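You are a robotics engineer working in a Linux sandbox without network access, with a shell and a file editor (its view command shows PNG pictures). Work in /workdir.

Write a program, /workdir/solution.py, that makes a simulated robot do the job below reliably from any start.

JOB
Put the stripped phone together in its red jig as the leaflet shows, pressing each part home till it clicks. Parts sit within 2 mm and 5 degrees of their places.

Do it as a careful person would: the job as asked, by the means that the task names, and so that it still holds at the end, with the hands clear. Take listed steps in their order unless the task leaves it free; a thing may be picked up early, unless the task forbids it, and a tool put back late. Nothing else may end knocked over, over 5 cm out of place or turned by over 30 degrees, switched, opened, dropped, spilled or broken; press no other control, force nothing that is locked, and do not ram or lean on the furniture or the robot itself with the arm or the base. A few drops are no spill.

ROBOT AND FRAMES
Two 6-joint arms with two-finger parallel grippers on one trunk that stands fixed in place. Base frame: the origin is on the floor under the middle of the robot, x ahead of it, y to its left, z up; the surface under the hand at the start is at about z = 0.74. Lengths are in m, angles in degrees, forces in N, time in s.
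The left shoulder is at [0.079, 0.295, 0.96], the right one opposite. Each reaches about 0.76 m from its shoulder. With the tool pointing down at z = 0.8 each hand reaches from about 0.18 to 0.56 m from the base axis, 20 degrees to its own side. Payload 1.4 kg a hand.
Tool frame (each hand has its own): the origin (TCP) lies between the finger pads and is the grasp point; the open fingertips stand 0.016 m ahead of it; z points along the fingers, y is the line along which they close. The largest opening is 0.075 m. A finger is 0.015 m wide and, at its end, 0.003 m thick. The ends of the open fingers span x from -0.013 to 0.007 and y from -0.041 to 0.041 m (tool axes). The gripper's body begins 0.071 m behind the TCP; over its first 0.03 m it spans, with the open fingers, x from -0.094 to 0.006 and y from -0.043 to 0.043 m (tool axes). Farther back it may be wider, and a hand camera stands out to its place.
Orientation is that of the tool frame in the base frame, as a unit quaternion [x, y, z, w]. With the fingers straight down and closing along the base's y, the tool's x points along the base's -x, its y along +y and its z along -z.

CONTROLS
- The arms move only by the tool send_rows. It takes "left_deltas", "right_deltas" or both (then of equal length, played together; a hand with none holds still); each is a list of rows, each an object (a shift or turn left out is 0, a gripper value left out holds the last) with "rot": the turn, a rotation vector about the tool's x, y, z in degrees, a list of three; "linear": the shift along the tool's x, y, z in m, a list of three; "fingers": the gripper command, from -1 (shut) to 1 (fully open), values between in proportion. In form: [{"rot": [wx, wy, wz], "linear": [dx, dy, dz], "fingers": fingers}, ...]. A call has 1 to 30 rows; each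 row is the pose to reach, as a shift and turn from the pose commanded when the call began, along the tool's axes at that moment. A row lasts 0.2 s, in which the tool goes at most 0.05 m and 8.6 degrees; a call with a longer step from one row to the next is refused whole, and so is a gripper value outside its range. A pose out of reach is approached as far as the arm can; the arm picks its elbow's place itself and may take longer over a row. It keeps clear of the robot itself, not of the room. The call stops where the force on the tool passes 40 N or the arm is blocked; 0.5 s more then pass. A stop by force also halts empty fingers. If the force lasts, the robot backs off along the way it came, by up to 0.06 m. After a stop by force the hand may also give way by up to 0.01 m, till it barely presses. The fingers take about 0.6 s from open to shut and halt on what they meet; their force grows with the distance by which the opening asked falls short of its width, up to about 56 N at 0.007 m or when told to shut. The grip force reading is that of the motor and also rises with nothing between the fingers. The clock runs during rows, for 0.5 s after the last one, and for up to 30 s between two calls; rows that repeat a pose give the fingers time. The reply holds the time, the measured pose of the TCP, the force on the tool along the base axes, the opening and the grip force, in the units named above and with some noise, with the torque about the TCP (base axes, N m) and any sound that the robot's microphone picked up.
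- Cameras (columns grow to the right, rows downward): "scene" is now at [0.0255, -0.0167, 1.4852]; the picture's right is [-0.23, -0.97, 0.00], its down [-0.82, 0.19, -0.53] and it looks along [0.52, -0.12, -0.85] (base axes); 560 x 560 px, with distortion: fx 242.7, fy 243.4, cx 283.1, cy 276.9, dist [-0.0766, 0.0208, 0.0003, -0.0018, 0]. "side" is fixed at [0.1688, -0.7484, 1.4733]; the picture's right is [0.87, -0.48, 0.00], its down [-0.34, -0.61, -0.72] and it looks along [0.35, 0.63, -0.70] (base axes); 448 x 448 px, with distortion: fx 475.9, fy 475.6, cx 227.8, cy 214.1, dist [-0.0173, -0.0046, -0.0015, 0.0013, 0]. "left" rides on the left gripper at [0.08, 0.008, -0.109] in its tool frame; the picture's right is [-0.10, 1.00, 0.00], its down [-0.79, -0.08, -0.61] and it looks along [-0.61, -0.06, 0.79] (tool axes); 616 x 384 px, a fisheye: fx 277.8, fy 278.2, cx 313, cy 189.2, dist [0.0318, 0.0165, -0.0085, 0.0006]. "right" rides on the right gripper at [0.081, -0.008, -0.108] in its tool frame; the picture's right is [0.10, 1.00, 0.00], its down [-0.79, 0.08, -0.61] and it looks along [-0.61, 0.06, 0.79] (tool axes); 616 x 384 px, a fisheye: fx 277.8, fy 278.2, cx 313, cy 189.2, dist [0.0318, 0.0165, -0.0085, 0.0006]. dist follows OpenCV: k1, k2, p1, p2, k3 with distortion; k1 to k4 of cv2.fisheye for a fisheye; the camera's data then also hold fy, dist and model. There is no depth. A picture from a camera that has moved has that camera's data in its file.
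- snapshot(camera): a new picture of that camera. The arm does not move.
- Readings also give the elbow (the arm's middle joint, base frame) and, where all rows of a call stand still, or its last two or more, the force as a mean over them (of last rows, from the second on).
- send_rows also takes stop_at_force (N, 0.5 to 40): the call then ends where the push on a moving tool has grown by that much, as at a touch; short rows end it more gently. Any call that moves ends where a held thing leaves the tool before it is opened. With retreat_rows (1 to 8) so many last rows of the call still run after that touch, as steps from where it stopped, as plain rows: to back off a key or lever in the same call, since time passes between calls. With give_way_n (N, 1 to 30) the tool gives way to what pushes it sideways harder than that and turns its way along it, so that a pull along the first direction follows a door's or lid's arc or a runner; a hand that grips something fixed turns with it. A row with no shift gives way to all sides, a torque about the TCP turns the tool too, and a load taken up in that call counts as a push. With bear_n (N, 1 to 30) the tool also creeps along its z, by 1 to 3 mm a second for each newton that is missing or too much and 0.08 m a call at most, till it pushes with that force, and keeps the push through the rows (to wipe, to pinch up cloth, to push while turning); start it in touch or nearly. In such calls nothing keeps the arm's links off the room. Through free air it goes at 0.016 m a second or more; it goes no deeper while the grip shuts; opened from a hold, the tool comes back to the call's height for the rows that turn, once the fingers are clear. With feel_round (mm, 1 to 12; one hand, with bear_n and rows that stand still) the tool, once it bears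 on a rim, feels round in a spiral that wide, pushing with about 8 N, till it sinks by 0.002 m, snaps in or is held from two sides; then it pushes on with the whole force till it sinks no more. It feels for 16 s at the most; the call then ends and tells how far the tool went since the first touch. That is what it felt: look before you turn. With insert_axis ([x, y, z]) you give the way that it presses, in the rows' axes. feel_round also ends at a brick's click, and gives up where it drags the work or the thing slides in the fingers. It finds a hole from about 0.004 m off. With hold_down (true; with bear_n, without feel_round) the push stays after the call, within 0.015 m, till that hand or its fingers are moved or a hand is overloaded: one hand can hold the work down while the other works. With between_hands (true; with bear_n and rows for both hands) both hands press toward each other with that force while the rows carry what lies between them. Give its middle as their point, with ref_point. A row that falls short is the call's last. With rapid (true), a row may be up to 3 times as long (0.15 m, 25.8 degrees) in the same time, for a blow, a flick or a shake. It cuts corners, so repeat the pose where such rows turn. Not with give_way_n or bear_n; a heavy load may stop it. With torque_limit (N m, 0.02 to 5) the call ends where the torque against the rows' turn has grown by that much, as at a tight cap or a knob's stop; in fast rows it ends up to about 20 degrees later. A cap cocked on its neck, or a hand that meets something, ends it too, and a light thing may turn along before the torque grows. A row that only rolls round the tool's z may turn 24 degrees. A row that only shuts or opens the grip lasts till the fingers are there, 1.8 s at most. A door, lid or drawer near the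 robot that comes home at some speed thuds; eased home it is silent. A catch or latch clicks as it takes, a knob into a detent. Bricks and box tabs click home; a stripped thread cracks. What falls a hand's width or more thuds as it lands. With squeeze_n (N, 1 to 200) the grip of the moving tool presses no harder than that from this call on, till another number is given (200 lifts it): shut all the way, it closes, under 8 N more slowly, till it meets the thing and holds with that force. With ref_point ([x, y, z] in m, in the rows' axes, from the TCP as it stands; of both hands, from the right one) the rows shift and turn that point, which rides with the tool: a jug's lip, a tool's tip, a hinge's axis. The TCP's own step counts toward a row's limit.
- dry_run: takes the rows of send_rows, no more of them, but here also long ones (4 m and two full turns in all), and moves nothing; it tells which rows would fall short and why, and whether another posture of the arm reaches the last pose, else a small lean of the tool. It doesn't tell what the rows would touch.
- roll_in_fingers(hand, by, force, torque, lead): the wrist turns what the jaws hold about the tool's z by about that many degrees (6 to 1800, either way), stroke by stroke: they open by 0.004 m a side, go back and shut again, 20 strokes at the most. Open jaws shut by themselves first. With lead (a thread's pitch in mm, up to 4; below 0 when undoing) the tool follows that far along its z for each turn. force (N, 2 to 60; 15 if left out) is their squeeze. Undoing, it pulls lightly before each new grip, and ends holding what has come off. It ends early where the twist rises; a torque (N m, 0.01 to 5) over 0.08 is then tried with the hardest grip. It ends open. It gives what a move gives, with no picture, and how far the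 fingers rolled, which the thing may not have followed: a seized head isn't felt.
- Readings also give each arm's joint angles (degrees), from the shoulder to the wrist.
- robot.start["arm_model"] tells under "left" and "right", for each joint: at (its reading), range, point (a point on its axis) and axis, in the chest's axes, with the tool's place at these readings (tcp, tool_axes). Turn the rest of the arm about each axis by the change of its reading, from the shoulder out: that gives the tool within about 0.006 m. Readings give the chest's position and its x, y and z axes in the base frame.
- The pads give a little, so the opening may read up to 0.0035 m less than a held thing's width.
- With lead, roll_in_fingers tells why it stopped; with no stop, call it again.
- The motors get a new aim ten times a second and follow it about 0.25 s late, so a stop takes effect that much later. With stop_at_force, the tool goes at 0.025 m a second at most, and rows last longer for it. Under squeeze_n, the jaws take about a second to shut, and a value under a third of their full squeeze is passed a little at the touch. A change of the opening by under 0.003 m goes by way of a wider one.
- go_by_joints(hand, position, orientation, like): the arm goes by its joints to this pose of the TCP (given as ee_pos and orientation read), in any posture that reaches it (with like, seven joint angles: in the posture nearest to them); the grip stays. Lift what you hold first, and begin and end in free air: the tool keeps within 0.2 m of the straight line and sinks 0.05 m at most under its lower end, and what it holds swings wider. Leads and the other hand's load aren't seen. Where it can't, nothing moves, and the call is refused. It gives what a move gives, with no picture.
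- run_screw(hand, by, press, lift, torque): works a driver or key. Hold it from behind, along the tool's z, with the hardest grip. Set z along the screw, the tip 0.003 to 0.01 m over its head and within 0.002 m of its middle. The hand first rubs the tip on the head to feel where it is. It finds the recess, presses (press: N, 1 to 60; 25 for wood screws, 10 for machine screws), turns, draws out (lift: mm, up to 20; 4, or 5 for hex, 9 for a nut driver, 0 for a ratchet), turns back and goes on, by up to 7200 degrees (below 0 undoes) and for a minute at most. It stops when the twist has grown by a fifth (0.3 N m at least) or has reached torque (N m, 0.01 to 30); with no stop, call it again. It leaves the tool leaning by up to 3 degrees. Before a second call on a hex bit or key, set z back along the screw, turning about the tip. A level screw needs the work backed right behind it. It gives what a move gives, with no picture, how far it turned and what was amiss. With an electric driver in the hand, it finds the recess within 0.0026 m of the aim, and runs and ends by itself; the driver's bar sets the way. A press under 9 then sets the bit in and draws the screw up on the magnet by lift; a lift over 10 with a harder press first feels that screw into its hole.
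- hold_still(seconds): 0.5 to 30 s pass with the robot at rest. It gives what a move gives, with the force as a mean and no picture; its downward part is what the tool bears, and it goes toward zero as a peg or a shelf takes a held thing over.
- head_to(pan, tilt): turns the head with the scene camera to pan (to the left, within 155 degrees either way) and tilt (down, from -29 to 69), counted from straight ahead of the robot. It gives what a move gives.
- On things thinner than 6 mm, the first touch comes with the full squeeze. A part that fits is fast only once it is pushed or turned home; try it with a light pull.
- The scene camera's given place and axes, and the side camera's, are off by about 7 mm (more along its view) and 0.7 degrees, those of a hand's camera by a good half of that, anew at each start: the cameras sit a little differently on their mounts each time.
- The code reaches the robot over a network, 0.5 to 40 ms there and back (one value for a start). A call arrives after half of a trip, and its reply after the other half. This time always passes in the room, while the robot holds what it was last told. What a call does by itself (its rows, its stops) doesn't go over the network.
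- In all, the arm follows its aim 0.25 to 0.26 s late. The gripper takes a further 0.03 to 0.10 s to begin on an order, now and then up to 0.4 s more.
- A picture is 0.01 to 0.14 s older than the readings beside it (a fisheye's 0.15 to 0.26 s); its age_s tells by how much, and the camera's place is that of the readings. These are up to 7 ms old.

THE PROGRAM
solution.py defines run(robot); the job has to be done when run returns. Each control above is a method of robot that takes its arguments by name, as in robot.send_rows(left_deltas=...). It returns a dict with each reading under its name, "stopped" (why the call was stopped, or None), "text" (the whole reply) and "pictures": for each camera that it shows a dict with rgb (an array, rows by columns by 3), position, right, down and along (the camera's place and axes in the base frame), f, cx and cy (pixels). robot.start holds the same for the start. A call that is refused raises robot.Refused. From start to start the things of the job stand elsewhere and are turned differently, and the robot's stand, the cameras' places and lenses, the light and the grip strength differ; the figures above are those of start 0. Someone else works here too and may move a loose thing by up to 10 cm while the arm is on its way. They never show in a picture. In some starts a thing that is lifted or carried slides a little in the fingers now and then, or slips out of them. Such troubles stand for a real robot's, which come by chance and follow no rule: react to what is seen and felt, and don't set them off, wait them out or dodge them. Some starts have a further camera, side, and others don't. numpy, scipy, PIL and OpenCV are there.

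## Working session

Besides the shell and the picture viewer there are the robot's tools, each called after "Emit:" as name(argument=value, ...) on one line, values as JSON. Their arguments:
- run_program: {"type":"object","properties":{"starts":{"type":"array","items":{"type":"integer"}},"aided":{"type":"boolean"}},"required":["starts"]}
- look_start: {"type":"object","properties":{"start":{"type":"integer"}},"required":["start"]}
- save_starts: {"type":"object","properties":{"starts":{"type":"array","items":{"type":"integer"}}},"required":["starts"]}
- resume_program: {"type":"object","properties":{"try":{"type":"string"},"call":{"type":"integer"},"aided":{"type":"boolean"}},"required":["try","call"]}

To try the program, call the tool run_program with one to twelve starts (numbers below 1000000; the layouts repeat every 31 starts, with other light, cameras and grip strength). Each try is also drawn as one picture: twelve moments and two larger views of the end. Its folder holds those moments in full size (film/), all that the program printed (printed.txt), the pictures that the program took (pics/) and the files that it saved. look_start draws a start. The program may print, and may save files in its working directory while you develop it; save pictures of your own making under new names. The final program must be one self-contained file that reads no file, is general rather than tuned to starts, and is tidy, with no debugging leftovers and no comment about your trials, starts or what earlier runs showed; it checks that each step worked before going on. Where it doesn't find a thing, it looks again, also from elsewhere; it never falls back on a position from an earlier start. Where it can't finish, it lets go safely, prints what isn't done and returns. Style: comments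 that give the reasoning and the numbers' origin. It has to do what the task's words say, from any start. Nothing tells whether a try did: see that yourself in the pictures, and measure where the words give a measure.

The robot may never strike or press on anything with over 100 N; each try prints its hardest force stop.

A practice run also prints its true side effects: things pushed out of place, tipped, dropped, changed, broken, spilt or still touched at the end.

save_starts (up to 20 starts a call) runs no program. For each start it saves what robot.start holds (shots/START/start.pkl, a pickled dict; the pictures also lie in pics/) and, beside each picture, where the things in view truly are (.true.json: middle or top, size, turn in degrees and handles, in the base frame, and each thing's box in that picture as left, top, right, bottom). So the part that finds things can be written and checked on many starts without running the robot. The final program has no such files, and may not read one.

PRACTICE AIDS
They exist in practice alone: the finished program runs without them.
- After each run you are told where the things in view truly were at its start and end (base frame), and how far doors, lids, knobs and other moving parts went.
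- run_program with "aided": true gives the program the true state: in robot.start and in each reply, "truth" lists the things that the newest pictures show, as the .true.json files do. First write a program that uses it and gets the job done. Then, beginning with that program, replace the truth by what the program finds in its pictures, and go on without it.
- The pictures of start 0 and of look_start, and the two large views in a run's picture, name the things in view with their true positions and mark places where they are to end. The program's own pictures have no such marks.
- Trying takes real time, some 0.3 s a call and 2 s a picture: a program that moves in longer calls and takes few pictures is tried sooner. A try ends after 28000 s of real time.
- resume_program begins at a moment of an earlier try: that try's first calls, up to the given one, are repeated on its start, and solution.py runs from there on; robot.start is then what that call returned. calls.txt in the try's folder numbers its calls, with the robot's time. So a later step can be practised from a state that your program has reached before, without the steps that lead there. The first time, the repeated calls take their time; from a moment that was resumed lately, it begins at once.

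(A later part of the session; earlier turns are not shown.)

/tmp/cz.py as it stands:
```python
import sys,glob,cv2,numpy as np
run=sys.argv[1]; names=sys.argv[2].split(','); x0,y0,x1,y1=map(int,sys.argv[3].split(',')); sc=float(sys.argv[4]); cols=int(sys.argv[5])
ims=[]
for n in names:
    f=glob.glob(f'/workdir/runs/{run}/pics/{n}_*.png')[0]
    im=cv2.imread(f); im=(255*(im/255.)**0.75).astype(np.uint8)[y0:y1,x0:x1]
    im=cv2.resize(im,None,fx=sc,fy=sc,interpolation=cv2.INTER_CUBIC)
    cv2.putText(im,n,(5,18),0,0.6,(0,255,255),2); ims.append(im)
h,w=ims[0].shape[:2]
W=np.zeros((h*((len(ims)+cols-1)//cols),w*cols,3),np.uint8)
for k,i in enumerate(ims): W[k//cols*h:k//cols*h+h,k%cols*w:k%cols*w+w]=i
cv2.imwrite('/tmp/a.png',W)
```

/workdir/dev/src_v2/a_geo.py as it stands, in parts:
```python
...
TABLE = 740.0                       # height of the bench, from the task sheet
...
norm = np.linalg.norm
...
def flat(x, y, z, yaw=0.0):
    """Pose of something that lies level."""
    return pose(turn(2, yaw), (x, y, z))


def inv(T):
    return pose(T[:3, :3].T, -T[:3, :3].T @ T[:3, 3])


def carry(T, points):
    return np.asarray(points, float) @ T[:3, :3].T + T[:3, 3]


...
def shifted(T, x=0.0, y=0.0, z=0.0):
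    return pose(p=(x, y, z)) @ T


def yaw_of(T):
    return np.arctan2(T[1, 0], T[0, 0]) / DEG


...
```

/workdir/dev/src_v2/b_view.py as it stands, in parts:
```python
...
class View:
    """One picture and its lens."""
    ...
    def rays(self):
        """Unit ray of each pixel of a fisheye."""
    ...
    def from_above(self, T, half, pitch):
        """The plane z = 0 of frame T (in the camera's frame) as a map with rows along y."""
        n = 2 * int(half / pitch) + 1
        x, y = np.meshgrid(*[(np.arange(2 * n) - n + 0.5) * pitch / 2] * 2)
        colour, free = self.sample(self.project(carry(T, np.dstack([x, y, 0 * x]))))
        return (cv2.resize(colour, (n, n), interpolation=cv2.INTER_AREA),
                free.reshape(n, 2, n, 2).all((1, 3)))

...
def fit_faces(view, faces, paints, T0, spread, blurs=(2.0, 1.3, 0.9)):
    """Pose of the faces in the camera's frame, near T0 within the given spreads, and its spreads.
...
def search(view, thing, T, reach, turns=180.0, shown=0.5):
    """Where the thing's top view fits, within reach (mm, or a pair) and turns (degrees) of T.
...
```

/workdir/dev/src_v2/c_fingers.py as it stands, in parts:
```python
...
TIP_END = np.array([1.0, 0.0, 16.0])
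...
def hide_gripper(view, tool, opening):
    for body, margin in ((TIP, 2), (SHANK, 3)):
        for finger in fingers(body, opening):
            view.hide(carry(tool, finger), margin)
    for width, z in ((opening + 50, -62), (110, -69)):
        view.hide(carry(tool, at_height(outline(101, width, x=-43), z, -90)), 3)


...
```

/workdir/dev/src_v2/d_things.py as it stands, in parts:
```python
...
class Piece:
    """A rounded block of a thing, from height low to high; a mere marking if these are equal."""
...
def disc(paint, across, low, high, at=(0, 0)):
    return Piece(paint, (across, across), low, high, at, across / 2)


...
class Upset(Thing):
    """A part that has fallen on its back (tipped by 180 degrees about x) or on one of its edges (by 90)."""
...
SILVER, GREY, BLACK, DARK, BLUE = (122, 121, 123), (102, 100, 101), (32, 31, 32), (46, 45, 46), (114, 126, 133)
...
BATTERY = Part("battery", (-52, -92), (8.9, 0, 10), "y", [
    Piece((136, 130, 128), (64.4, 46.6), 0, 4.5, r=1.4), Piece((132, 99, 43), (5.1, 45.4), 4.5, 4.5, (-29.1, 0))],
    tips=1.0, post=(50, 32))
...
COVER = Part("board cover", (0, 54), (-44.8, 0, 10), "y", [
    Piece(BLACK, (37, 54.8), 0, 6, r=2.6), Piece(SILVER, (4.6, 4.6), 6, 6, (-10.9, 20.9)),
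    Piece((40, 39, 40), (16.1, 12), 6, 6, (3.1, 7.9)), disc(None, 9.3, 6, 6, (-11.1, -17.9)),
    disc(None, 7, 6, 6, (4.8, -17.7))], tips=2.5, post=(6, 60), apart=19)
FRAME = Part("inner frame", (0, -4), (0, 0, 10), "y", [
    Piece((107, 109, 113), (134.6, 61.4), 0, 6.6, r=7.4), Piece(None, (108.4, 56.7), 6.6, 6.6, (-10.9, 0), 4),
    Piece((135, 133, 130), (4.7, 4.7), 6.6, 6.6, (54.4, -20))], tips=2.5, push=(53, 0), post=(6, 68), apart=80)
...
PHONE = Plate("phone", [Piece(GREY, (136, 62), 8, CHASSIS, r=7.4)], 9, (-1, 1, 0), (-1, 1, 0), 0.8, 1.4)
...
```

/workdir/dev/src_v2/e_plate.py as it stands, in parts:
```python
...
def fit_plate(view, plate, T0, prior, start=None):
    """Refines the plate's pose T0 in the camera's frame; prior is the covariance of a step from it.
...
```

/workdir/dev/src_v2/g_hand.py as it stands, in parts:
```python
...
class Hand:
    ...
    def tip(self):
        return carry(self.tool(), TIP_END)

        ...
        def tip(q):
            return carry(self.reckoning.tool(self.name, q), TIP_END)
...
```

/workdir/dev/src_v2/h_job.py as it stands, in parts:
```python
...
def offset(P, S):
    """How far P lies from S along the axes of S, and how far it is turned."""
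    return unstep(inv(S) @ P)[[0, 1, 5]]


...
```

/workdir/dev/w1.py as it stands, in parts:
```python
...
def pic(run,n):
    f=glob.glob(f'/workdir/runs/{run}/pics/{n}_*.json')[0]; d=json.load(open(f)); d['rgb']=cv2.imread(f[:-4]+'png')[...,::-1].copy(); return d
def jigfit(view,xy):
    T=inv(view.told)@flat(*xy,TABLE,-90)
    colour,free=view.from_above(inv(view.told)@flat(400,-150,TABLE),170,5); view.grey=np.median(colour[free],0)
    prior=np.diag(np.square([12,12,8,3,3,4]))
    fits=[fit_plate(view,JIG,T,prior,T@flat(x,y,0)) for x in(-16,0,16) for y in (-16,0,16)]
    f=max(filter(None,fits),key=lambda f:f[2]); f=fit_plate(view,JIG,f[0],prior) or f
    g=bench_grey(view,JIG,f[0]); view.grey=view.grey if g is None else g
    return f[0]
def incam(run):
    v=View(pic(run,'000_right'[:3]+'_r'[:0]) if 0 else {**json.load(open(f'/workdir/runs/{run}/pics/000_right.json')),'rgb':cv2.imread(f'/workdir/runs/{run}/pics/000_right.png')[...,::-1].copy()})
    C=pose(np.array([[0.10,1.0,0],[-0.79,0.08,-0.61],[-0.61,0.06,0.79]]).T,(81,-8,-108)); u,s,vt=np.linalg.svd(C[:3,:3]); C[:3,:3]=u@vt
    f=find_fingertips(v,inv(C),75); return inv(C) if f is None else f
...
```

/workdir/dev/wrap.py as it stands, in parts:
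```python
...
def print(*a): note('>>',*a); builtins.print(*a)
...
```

View /tmp/a.png

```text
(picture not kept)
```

```bash
cd /workdir; sed -n '/^def search/,/^def unexpected/p' src/b_view.py | head -120
```

```text
def search(view, thing, T, reach, turns=180.0, shown=0.5):
    """Where the thing's top view fits, within reach (mm, or a pair) and turns (degrees) of T.

    Yields poses (camera's frame), the best first, each with a score from 0 to 1 for colours and
    edges together. This falls off where less of the thing is in sight than the share shown.
    """
    half = np.max(reach)
    pitch = max(0.5, thing.radius / (12 if thing.upset else 40), half / 150) / (1 if turns else 2)
    top = T @ pose(p=(0, 0, thing.top))
    eye = inv(top)[:3, 3]
    slant = np.clip(eye[:2] / eye[2], -3, 3)
    n = int((thing.radius + abs(slant).max() * thing.height) / pitch) + 3
    colour, free = view.from_above(top, half + (n + 1) * pitch, pitch)
    soft = cv2.GaussianBlur(np.log(colour / view.grey + 0.25), (0, 0), 0.8)
    gx, gy = (cv2.Sobel(soft, -1, *d) / 8 for d in ((1, 0), (0, 1)))
    free = cv2.erode(free.astype(np.float32), np.ones((3, 3)))
    # Edge directions with their angle doubled, so that it doesn't matter which side is lighter.
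    edge = np.square(gx + 1j * gy).sum(-1) * free / ((gx * gx + gy * gy).sum(-1) + 0.002)
    edge = np.dstack([edge.real, edge.imag])
    colour = colour / view.grey
    if thing.glossy:
        # Seen from straight above, it mirrors the lamps, which adds white to its paint.
        colour -= np.maximum(colour.min(-1, keepdims=True) - min(thing.pieces[0].paint) / 100, 0)
    colour = vivid(colour) * free[..., None]
    power = np.square(colour).sum(-1)
    blur = max(0.5, 1.1 * norm(eye) / view.focal[0] / pitch)

    def correlate(image, kernel):
        return cv2.matchTemplate(image.astype(np.float32), kernel.astype(np.float32), cv2.TM_CCORR)
    turns, best, best_yaw = min(turns, thing.symmetry / 2), 0.0, 0.0
    count = int(np.ceil(turns * DEG * thing.radius / pitch / 1.5))
    for yaw in np.linspace(-turns, turns, 2 * count + 1):
        label, lines = np.zeros((2 * n + 1, 2 * n + 1), np.uint8), np.zeros((2 * n + 1, 2 * n + 1), complex)
        A = flat(0, 0, -thing.top, yaw) @ thing.attitude
        pieces = thing.pieces if A[:3, 2] @ eye > 0 else thing.back
        paints = vivid(np.array([(0, 0, 0)] + [piece.paint or (0, 0, 0) for piece in pieces]) / 100)
        painted = np.array([False] + [piece.paint is not None for piece in pieces])
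        for k, piece in enumerate(pieces):
            body = carry(A, at_height(piece.outline, piece.high, piece.low))
            body = ((body[:, :2] - slant * body[:, 2:]) / pitch + n).astype(np.float32)
            # On the side that faces the camera, the clearest edge is at the foot.
            ring = cv2.convexHull(body)[:, 0]
            face = ring if thing.on_edge else body[:len(piece.outline)]
            cv2.fillPoly(label, [np.round(16 * face).astype(np.int32)], k + 1, shift=4)
            for a, b in zip(ring, np.roll(ring, -1, 0)):
                u, v = np.round(np.linspace(a, b, int(norm(b - a)) + 2)).astype(int).T
                lines[v, u] = -(complex(*(b - a)) / (norm(b - a) + 1e-9)) ** 2
        known = cv2.GaussianBlur(1.0 * painted[label], (0, 0), blur) + 1e-6
        model = cv2.GaussianBlur(paints[label] * painted[label, None], (0, 0), blur) / known[..., None]
        # Small pieces count nearly like large ones; where unknown colours bleed in, little counts.
        weight = known ** 4 * painted[label] / np.sqrt(np.bincount(label.ravel())[label] + 20)
        own = weight * np.square(model).sum(-1)
        both, full = correlate(colour, model * weight[..., None]), np.maximum(correlate(free, own), 1e-6)
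        # The hand's shadow takes up to half of the light.
        shade = np.clip(both / full, 0.45, 1.4)
        misfit = (correlate(power, weight) / full - 2 * shade * both / full) / shade ** 2 + 1
        edges = correlate(edge, np.dstack([lines.real, lines.imag]))
        # What is hidden doesn't count, unless it is most of the thing.
        edges = edges / np.maximum(correlate(free, abs(lines)), 0.8 * shown * abs(lines).sum())
        score = (np.exp(-0.5 * np.maximum(misfit, 0) / 0.35 ** 2) * np.maximum(edges, 0)
                 * np.minimum(full / (shown * own.sum()), 1))
        best, best_yaw = np.maximum(score, best), np.where(score > best, yaw, best_yaw)
    xy = (np.indices(best.shape)[::-1].reshape(2, -1).T - len(best) // 2) * pitch
    best = best.ravel() * (abs(xy) <= reach).all(1)
    while True:
        k = best.argmax()
        yield T @ flat(*xy[k], 0, best_yaw.flat[k]) if best[k] else T, float(best[k])
        best[norm(xy - xy[k], axis=1) < 0.7 * thing.radius + 3] = 0


def unexpected(view, scene):
```

```bash
cd /workdir; export OMP_NUM_THREADS=1 OPENBLAS_NUM_THREADS=1; cat > dev/w2.py <<'E'
__name__='x'; exec(open('/workdir/dev/w1.py').read())
run,x,y=sys.argv[1],int(sys.argv[2]),int(sys.argv[3]); ic=incam(run)
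for f in sorted(glob.glob(f'/workdir/runs/{run}/pics/*_right.json')):
    n=f.split('/')[-1].split('_')[0]; v=View(pic(run,n)); tip=carry(v.told@ic,TIP_END)
    if norm(tip[:2]-(x,y))>80 or int(n)>400: continue
    hide_gripper(v,ic,15); hide_gripper(v,ic,40)
    try: J=jigfit(v,(x,y))
    except Exception as e: continue
    f=fit_plate(v,PHONE,J,np.diag(np.square([3,3,.3,.5,.5,3])))
    print(n,'tip',tip[2].round(),'phone',f and (offset(f[0],J),f[2]))
E
(timeout 250 python3 dev/w2.py 039_start131 528 -140 > /tmp/w131 & timeout 250 python3 dev/w2.py 039_start143 478 -140 > /tmp/w143; wait); paste /tmp/w131 /tmp/w143 | sed -e 's/array//g' -e 's/np.[a-z0-9]*//g'; cat dev/chas.py; for r in 83 84 85 91 76 87; do python3 dev/chas.py 037_start$r 2>/dev/null | tail -3; done
```

```text
020 tip 855.0 phone (([-0.25, -0.42, -0.23]), (91))	021 tip 848.0 phone (([-0.17,  0.04, -0.28]), (105))
022 tip 808.0 phone (([-0.35, -0.37,  0.01]), (66))	023 tip 800.0 phone (([-0.36, -0.01, -0.05]), (68))
049 tip 762.0 phone (([ 0.12, -0.56,  0.11]), (64))	048 tip 758.0 phone (([-0.48, -0.4 ,  0.06]), (75))
052 tip 760.0 phone (([ 0.02, -0.29,  0.15]), (64))	055 tip 753.0 phone (([-0.52, -0.38,  0.07]), (72))
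057 tip 769.0 phone (([0.37, 0.16, 0.2 ]), (65))	059 tip 764.0 phone (([-0.18, -0.42,  0.15]), (78))
085 tip 762.0 phone (([0.06, 0.16, 0.14]), (60))	086 tip 759.0 phone (([0.19, 0.16, 0.15]), (58))
089 tip 758.0 phone (([0.15, 0.18, 0.09]), (59))	089 tip 757.0 phone (([0.14, 0.14, 0.14]), (58))
096 tip 760.0 phone (([0.05, 0.09, 0.2 ]), (58))	094 tip 768.0 phone (([0.03, 0.17, 0.09]), (65))
101 tip 774.0 phone (([0.06, 0.09, 0.22]), (64))	116 tip 760.0 phone (([0.48, 0.07, 0.34]), (90))
123 tip 770.0 phone (([ 0.62, -0.03,  0.45]), (88))	122 tip 757.0 phone (([0.44, 0.07, 0.33]), (90))
128 tip 767.0 phone (([0.63, 0.01, 0.46]), (87))	127 tip 762.0 phone (([0.45, 0.27, 0.29]), (90))
133 tip 770.0 phone (([0.4 , 0.05, 0.07]), (42))	152 tip 761.0 phone (([-0.06, -0.16,  0.08]), (63))
169 tip 771.0 phone (([ 0.54, -0.06,  0.37]), (92))	156 tip 758.0 phone (([ 0.24, -0.22,  0.08]), (57))
172 tip 766.0 phone (([0.45, 0.04, 0.34]), (95))	159 tip 759.0 phone (([ 0.24, -0.24,  0.09]), (58))
176 tip 774.0 phone (([ 0.24,  0.28, -0.15]), (46))	165 tip 759.0 phone (([ 0.23, -0.25, -0.01]), (63))
200 tip 766.0 phone (([-0.25,  0.32, -0.19]), (98))	169 tip 768.0 phone (([ 0.25, -0.05, -0.01]), (64))
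209 tip 761.0 phone (([-0.25,  0.07, -0.24]), (91))	190 tip 756.0 phone (([-0.06,  0.5 , -0.26]), (98))
213 tip 774.0 phone (([ 0.02, -0.16,  0.16]), (59))	196 tip 752.0 phone (([-0.12,  0.33, -0.39]), (96))
233 tip 762.0 phone (([-0.23, -0.15, -0.34]), (77))	200 tip 754.0 phone (([-0.04,  0.35, -0.4 ]), (97))
237 tip 761.0 phone (([-0.19, -0.04, -0.36]), (82))	205 tip 763.0 phone (([-0.09,  0.31, -0.36]), (101))
242 tip 769.0 phone (([-0.22, -0.06, -0.38]), (84))	226 tip 757.0 phone (([-0.13, -0.07, -0.44]), (85))
261 tip 764.0 phone (([-0.17, -0.14, -0.44]), (72))	232 tip 754.0 phone (([-0.13, -0.07, -0.45]), (84))
268 tip 761.0 phone (([ 0.21, -0.12, -0.28]), (58))	236 tip 763.0 phone (([-0.17, -0.14, -0.44]), (84))
272 tip 769.0 phone (([-0.07, -0.2 , -0.39]), (71))	256 tip 757.0 phone (([-0.06, -0.25, -0.48]), (73))
284 tip 771.0 phone (([ 1.68, -0.34,  0.21]), (47))	259 tip 752.0 phone (([ 0.96, -0.35, -0.11]), (60))
287 tip 767.0 phone (([ 1.78, -0.62, -0.07]), (55))	264 tip 762.0 phone (([-0.04, -0.32, -0.41]), (76))
291 tip 776.0 phone (([ 1.74, -0.49, -0.04]), (64))	276 tip 759.0 phone (([-1.27, -0.26, -0.02]), (51))
303 tip 772.0 phone (([ 0.42,  0.05, -0.04]), (54))	281 tip 758.0 phone (([-1.28, -0.4 ,  0.06]), (50))
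307 tip 770.0 phone (([ 0.4 , -0.02, -0.13]), (52))	285 tip 764.0 phone (([-1.14, -0.06, -0.09]), (51))
311 tip 776.0 phone (([ 1.93, -0.59, -0.25]), (64))	297 tip 757.0 phone (([ 0.38,  0.11, -0.13]), (56))
338 tip 764.0 phone (([-0.2 , -0.64,  0.21]), (49))	300 tip 754.0 phone (([ 0.46,  0.06, -0.22]), (54))
355 tip 777.0 phone (([ 2.07,  3.42, -0.16]), (41))	304 tip 764.0 phone (([0.68, 0.43, 0.02]), (68))
361 tip 772.0 phone (([-4.15, -1.64, -0.22]), (36))	326 tip 761.0 phone (([-0.07, -0.31,  0.19]), (48))
365 tip 776.0 phone (([ 0.13, -1.06,  0.12]), (41))	330 tip 759.0 phone (([-0.06, -0.26,  0.15]), (50))
367 tip 778.0 phone None	334 tip 770.0 phone (([ 0.13, -0.11, -0.01]), (60))
375 tip 775.0 phone (([ 0.56, -1.7 ,  0.11]), (41))	346 tip 766.0 phone None
377 tip 778.0 phone None	354 tip 761.0 phone (([0.19, 1.55, 0.18]), (40))
384 tip 777.0 phone (([ 1.93, -1.2 , -0.72]), (40))	358 tip 769.0 phone (([-1.04,  0.79,  0.24]), (38))
386 tip 777.0 phone None	361 tip 770.0 phone (([ 0.4 ,  1.13, -0.17]), (24))
	382 tip 763.0 phone (([-4.44,  0.34, -0.19]), (32))
	385 tip 763.0 phone None
	389 tip 771.0 phone (([-1.78,  0.7 , -0.12]), (41))
exec(open('/workdir/dev/L.py').read())
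for run in sys.argv[2:]:
    L=load(run); last=None
    for i,(t,r,c) in enumerate(L):
        for x in r.get('truth') or []:
            if x['name']==sys.argv[1]:
                k=(x['centre'],x['yaw'],x['tilt'],x['foot_top_z'])
                if k!=last: print(run,i,c and c[0],*k,r.get('heard') or '')
                last=k
```

```bash
cd /workdir; export OMP_NUM_THREADS=1 OPENBLAS_NUM_THREADS=1; cat > dev/w3.py <<'E'
__name__='x'; exec(open('/workdir/dev/w1.py').read())
for a in sys.argv[1:]:
  run,x,y=a.split(','); x,y=int(x),int(y); ic=incam(run)
  fs=sorted(glob.glob(f'/workdir/runs/{run}/pics/*_right.json'))
  for f in fs[-24:-5]:
    n=f.split('/')[-1].split('_')[0]; v=View(pic(run,n)); tip=carry(v.told@ic,TIP_END)
    if norm(tip[:2]-(x,y))>30: continue
    hide_gripper(v,ic,62); hide_gripper(v,ic,73)
    try: J=jigfit(v,(x,y))
    except Exception as e: continue
    o=[]
    for p in (FRAME,COVER,BATTERY):
        S=J@shifted(p.seat,z=2*(p is FRAME)); T,sc=next(search(v,p,S,4,4))
        if sc<0.4: break
        T=fit_faces(v,p.faces,p.paints,T,[2,2,.1,.2,.2,4])[0]; o.append(offset(T,S))
    if len(o)==3: print(run,n,'heading',round(yaw_of(inv(J)@ic)),'z',carry(inv(J)@ic,TIP_END)[2].round(),*o,flush=True)
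E
(timeout 280 python3 dev/w3.py 039_start124,478,-140 039_start126,528,-190 039_start128,478,-140 039_start133,478,-240 039_start131,528,-140 039_start152,478,-140 037_start110,578,-140 > /tmp/w131 & timeout 280 python3 dev/w3.py 039_start143,478,-140 039_start136,478,-140 039_start138,578,-140 039_start146,478,-140 039_start149,578,-140 > /tmp/w143; wait); cat /tmp/w131 /tmp/w143
```

```text
039_start124 407 heading 0 z 22.0 [ 1.78  1.08 -0.44] [-0.74 -0.28 -0.44] [-0.71 -0.55  0.33]
039_start124 410 heading 0 z 20.0 [0.49 1.01 0.1 ] [-0.44 -0.22 -0.33] [-0.65 -0.45  0.32]
039_start124 414 heading 0 z 28.0 [-0.2  -0.21  0.32] [-1.56 -0.1  -0.04] [-0.53 -0.41  0.28]
039_start126 358 heading 0 z 16.0 [-1.42 -1.66 -0.47] [-1.98 -0.22 -0.09] [-1.81 -0.26  0.31]
039_start126 362 heading 0 z 17.0 [-1.46 -0.35 -0.34] [-1.74 -0.31 -0.25] [-1.99 -0.25  0.16]
039_start126 366 heading 0 z 29.0 [-0.81 -0.69  0.39] [-2.   -0.21  0.22] [-1.35 -0.3   0.21]
039_start128 406 heading 180 z 26.0 [4.69 1.42 1.51] [ 0.11  0.08 -0.8 ] [-0.06 -0.07  0.17]
039_start128 413 heading -180 z 21.0 [ 1.64 -1.15  0.6 ] [-0.07 -0.11 -0.04] [-0.26 -0.29  0.37]
039_start128 417 heading -180 z 26.0 [ 0.57 -0.36  0.24] [ 0.2 -0.4 -0.5] [ 0.63 -0.27  0.38]
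039_start133 388 heading -180 z 23.0 [ 3.65  0.43 -0.49] [-0.31 -1.88 -0.29] [-0.72 -1.6  -0.56]
039_start133 392 heading -180 z 19.0 [ 3.28 -1.95 -0.46] [ 0.52 -0.33 -1.37] [ 1.26 -0.34  0.33]
039_start133 396 heading -180 z 19.0 [ 3.22  0.7  -0.42] [ 1.47 -0.27 -0.01] [ 1.4  -0.24  0.37]
039_start133 400 heading -180 z 29.0 [ 0.83 -0.25 -0.17] [ 0.66 -0.52 -1.85] [ 1.4  -0.17  0.16]
039_start131 361 heading 180 z 20.0 [1.7  1.79 0.21] [ 0.1  -0.24 -0.58] [-0.06 -0.26  0.07]
039_start131 365 heading -180 z 27.0 [-1.    0.1   0.06] [ 1.59 -0.27 -0.51] [ 1.35 -0.2   0.21]
039_start131 375 heading 180 z 25.0 [-0.68 -0.48  0.08] [ 2.09 -0.05  0.49] [ 1.52 -0.26  0.04]
039_start131 384 heading -180 z 27.0 [ 1.62 -0.06 -1.1 ] [ 1.05 -0.33 -1.53] [ 1.45 -0.24  0.15]
039_start152 540 heading -180 z 18.0 [3.01 1.21 0.02] [ 1.02 -0.27 -0.46] [ 0.9  -0.25 -0.08]
039_start152 544 heading 180 z 27.0 [-0.68 -0.12  0.11] [ 1.59 -0.37 -0.54] [ 1.41 -0.3  -0.11]
039_start152 554 heading 180 z 27.0 [ 1.85 -0.2  -0.68] [ 1.14 -0.6  -1.25] [ 1.5  -0.28 -0.04]
037_start110 383 heading 180 z 22.0 [ 2.43 -2.84 -0.25] [ 0.17 -0.19 -0.26] [ 0.94 -0.31 -0.07]
037_start110 388 heading -180 z 18.0 [ 0.42 -1.76 -0.07] [ 1.07 -0.25 -0.2 ] [ 0.99 -0.25  0.  ]
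037_start110 394 heading 180 z 19.0 [ 1.17 -1.13  0.06] [ 1.03 -0.26 -0.23] [ 0.99 -0.26 -0.02]
037_start110 399 heading 180 z 24.0 [ 1.05 -0.63 -1.48] [ 0.34 -0.64 -2.13] [ 1.33 -0.24 -0.03]
037_start110 410 heading -180 z 21.0 [ 1.19 -0.63 -1.37] [ 0.55 -0.67 -2.16] [ 1.43 -0.23 -0.03]
039_start143 346 heading 0 z 21.0 [1.2  1.1  0.23] [-0.73  0.31  0.23] [-1.34 -0.41 -0.14]
039_start143 354 heading 0 z 17.0 [-0.49  0.39  0.06] [-0.52  0.35  0.48] [-1.29 -0.25 -0.12]
039_start143 358 heading 0 z 27.0 [-0.1  -0.01  0.2 ] [-1.52  0.24  0.  ] [-0.48 -0.33  0.01]
039_start136 366 heading 0 z 18.0 [-1.96  0.92  0.39] [-1.12 -0.35 -0.33] [-0.89 -0.41  0.11]
039_start136 370 heading 0 z 28.0 [-0.32 -0.18  0.08] [-1.11 -0.42 -0.6 ] [-0.31 -0.41 -0.05]
039_start138 404 heading 180 z 26.0 [ 2.58 -0.66  0.31] [-0.1  -0.24  0.06] [-0.28 -0.31  0.42]
039_start138 414 heading 180 z 21.0 [-0.36 -0.19  0.25] [ 0.05 -0.18  0.04] [-0.08 -0.24  0.31]
039_start138 418 heading 180 z 23.0 [2.28 0.4  1.31] [-0.01 -0.25 -0.1 ] [-0.22 -0.3   0.39]
039_start138 422 heading 180 z 23.0 [ 1.22 -0.09 -0.14] [ 0.81 -0.62 -1.73] [ 1.47 -0.16  0.16]
039_start146 367 heading 0 z 22.0 [ 1.31 -0.42 -0.34] [-1.21  0.1   0.04] [-0.46  0.18 -0.16]
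039_start146 376 heading 0 z 19.0 [-0.46 -2.32 -0.48] [-1.24 -0.04 -0.04] [-0.87  0.1  -0.05]
039_start146 384 heading 0 z 20.0 [-0.42 -1.99  0.04] [-1.22 -0.07  0.2 ] [-0.98  0.13  0.02]
039_start146 388 heading 0 z 28.0 [-0.65 -0.04 -0.12] [-1.61  0.11 -0.04] [-0.65  0.08  0.01]
039_start149 403 heading 180 z 23.0 [ 4.25 -0.92  0.38] [-0.17 -0.08  0.14] [-0.48 -0.37  0.26]
039_start149 408 heading 180 z 18.0 [ 1.21 -0.57  0.64] [-0.22 -0.06  0.02] [-0.47 -0.17  0.09]
039_start149 413 heading -180 z 23.0 [ 0.34 -0.36 -0.05] [-0.12 -0.4  -0.7 ] [ 0.44 -0.19  0.1 ]
```

```bash
cd /workdir; export OMP_NUM_THREADS=1 OPENBLAS_NUM_THREADS=1; cat > dev/w4.py <<'E'
__name__='x'; exec(open('/workdir/dev/w1.py').read())
import copy
def variant(paint,holes):
    c=copy.copy(COVER); c.back=[Piece(paint,(37,54.8),6,0,r=2.6)]+([disc(holes[0],9.3,5,5,(-11.1,-17.9)),disc(holes[0],7,5,5,(4.8,-17.7))] if holes else [])
    return Upset(c,180,0)
V=[COVER,COVER.on_back,variant(BLACK,[None]),variant(DARK,[None]),variant(DARK,[(85,85,85)])]
run=sys.argv[1]; ic=incam(run)
for a in sys.argv[2:]:
    n,u,w=a.split(','); v=View(pic(run,n)); hide_gripper(v,ic,72)
    colour,free=v.from_above(inv(v.told)@flat(370,-100,TABLE),100,5); v.grey=np.median(colour[free],0)
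    ray=v.told[:3,:3]@v.rays()[int(int(w)*4/3),int(int(u)*4/3)]; spot=v.told[:3,3]+ray*(TABLE+4-v.told[2,3])/ray[2]
    out=[]
    for s in V:
        best=max((next(search(v,s,inv(v.told)@flat(*spot[:2],TABLE+dz),15,180)) for dz in (-6,-3,0,3,6)),key=lambda m:m[1])
        out.append('%.2f@%4d'%(best[1],yaw_of(v.told@best[0])))
    print(run,n,*out,flush=True)
E
(python3 dev/w4.py 039_start141 471,183,122 473,200,30 477,195,35 484,298,93 493,240,128 503,232,60 514,235,125 > /tmp/w1 & python3 dev/w4.py 039_start131 330,158,30 333,237,115 > /tmp/w2; wait); cat /tmp/w1 /tmp/w2; python3 /tmp/cz.py 039_start141 493,514,498,518 230,110,400,230 5 2
```

```text
039_start141 471 0.36@   6 0.62@   6 0.56@   6 0.56@   6 0.57@   6
039_start141 473 0.34@   4 0.68@   0 0.61@   0 0.66@   0 0.61@   0
039_start141 477 0.35@   4 0.69@   0 0.63@   0 0.68@   0 0.63@   0
039_start141 484 0.36@   6 0.66@   6 0.64@   6 0.64@   6 0.63@   6
039_start141 493 0.29@   6 0.58@   6 0.52@   6 0.52@   6 0.56@   6
039_start141 503 0.38@   4 0.69@   6 0.71@   0 0.71@   0 0.68@   0
039_start141 514 0.30@   4 0.61@   6 0.56@   6 0.56@   6 0.57@   6
039_start131 330 0.75@ 167 0.71@ -13 0.54@ -13 0.54@ -13 0.41@ -13
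039_start131 333 0.70@ 167 0.62@ -13 0.48@ -13 0.48@ -13 0.41@ -13
```

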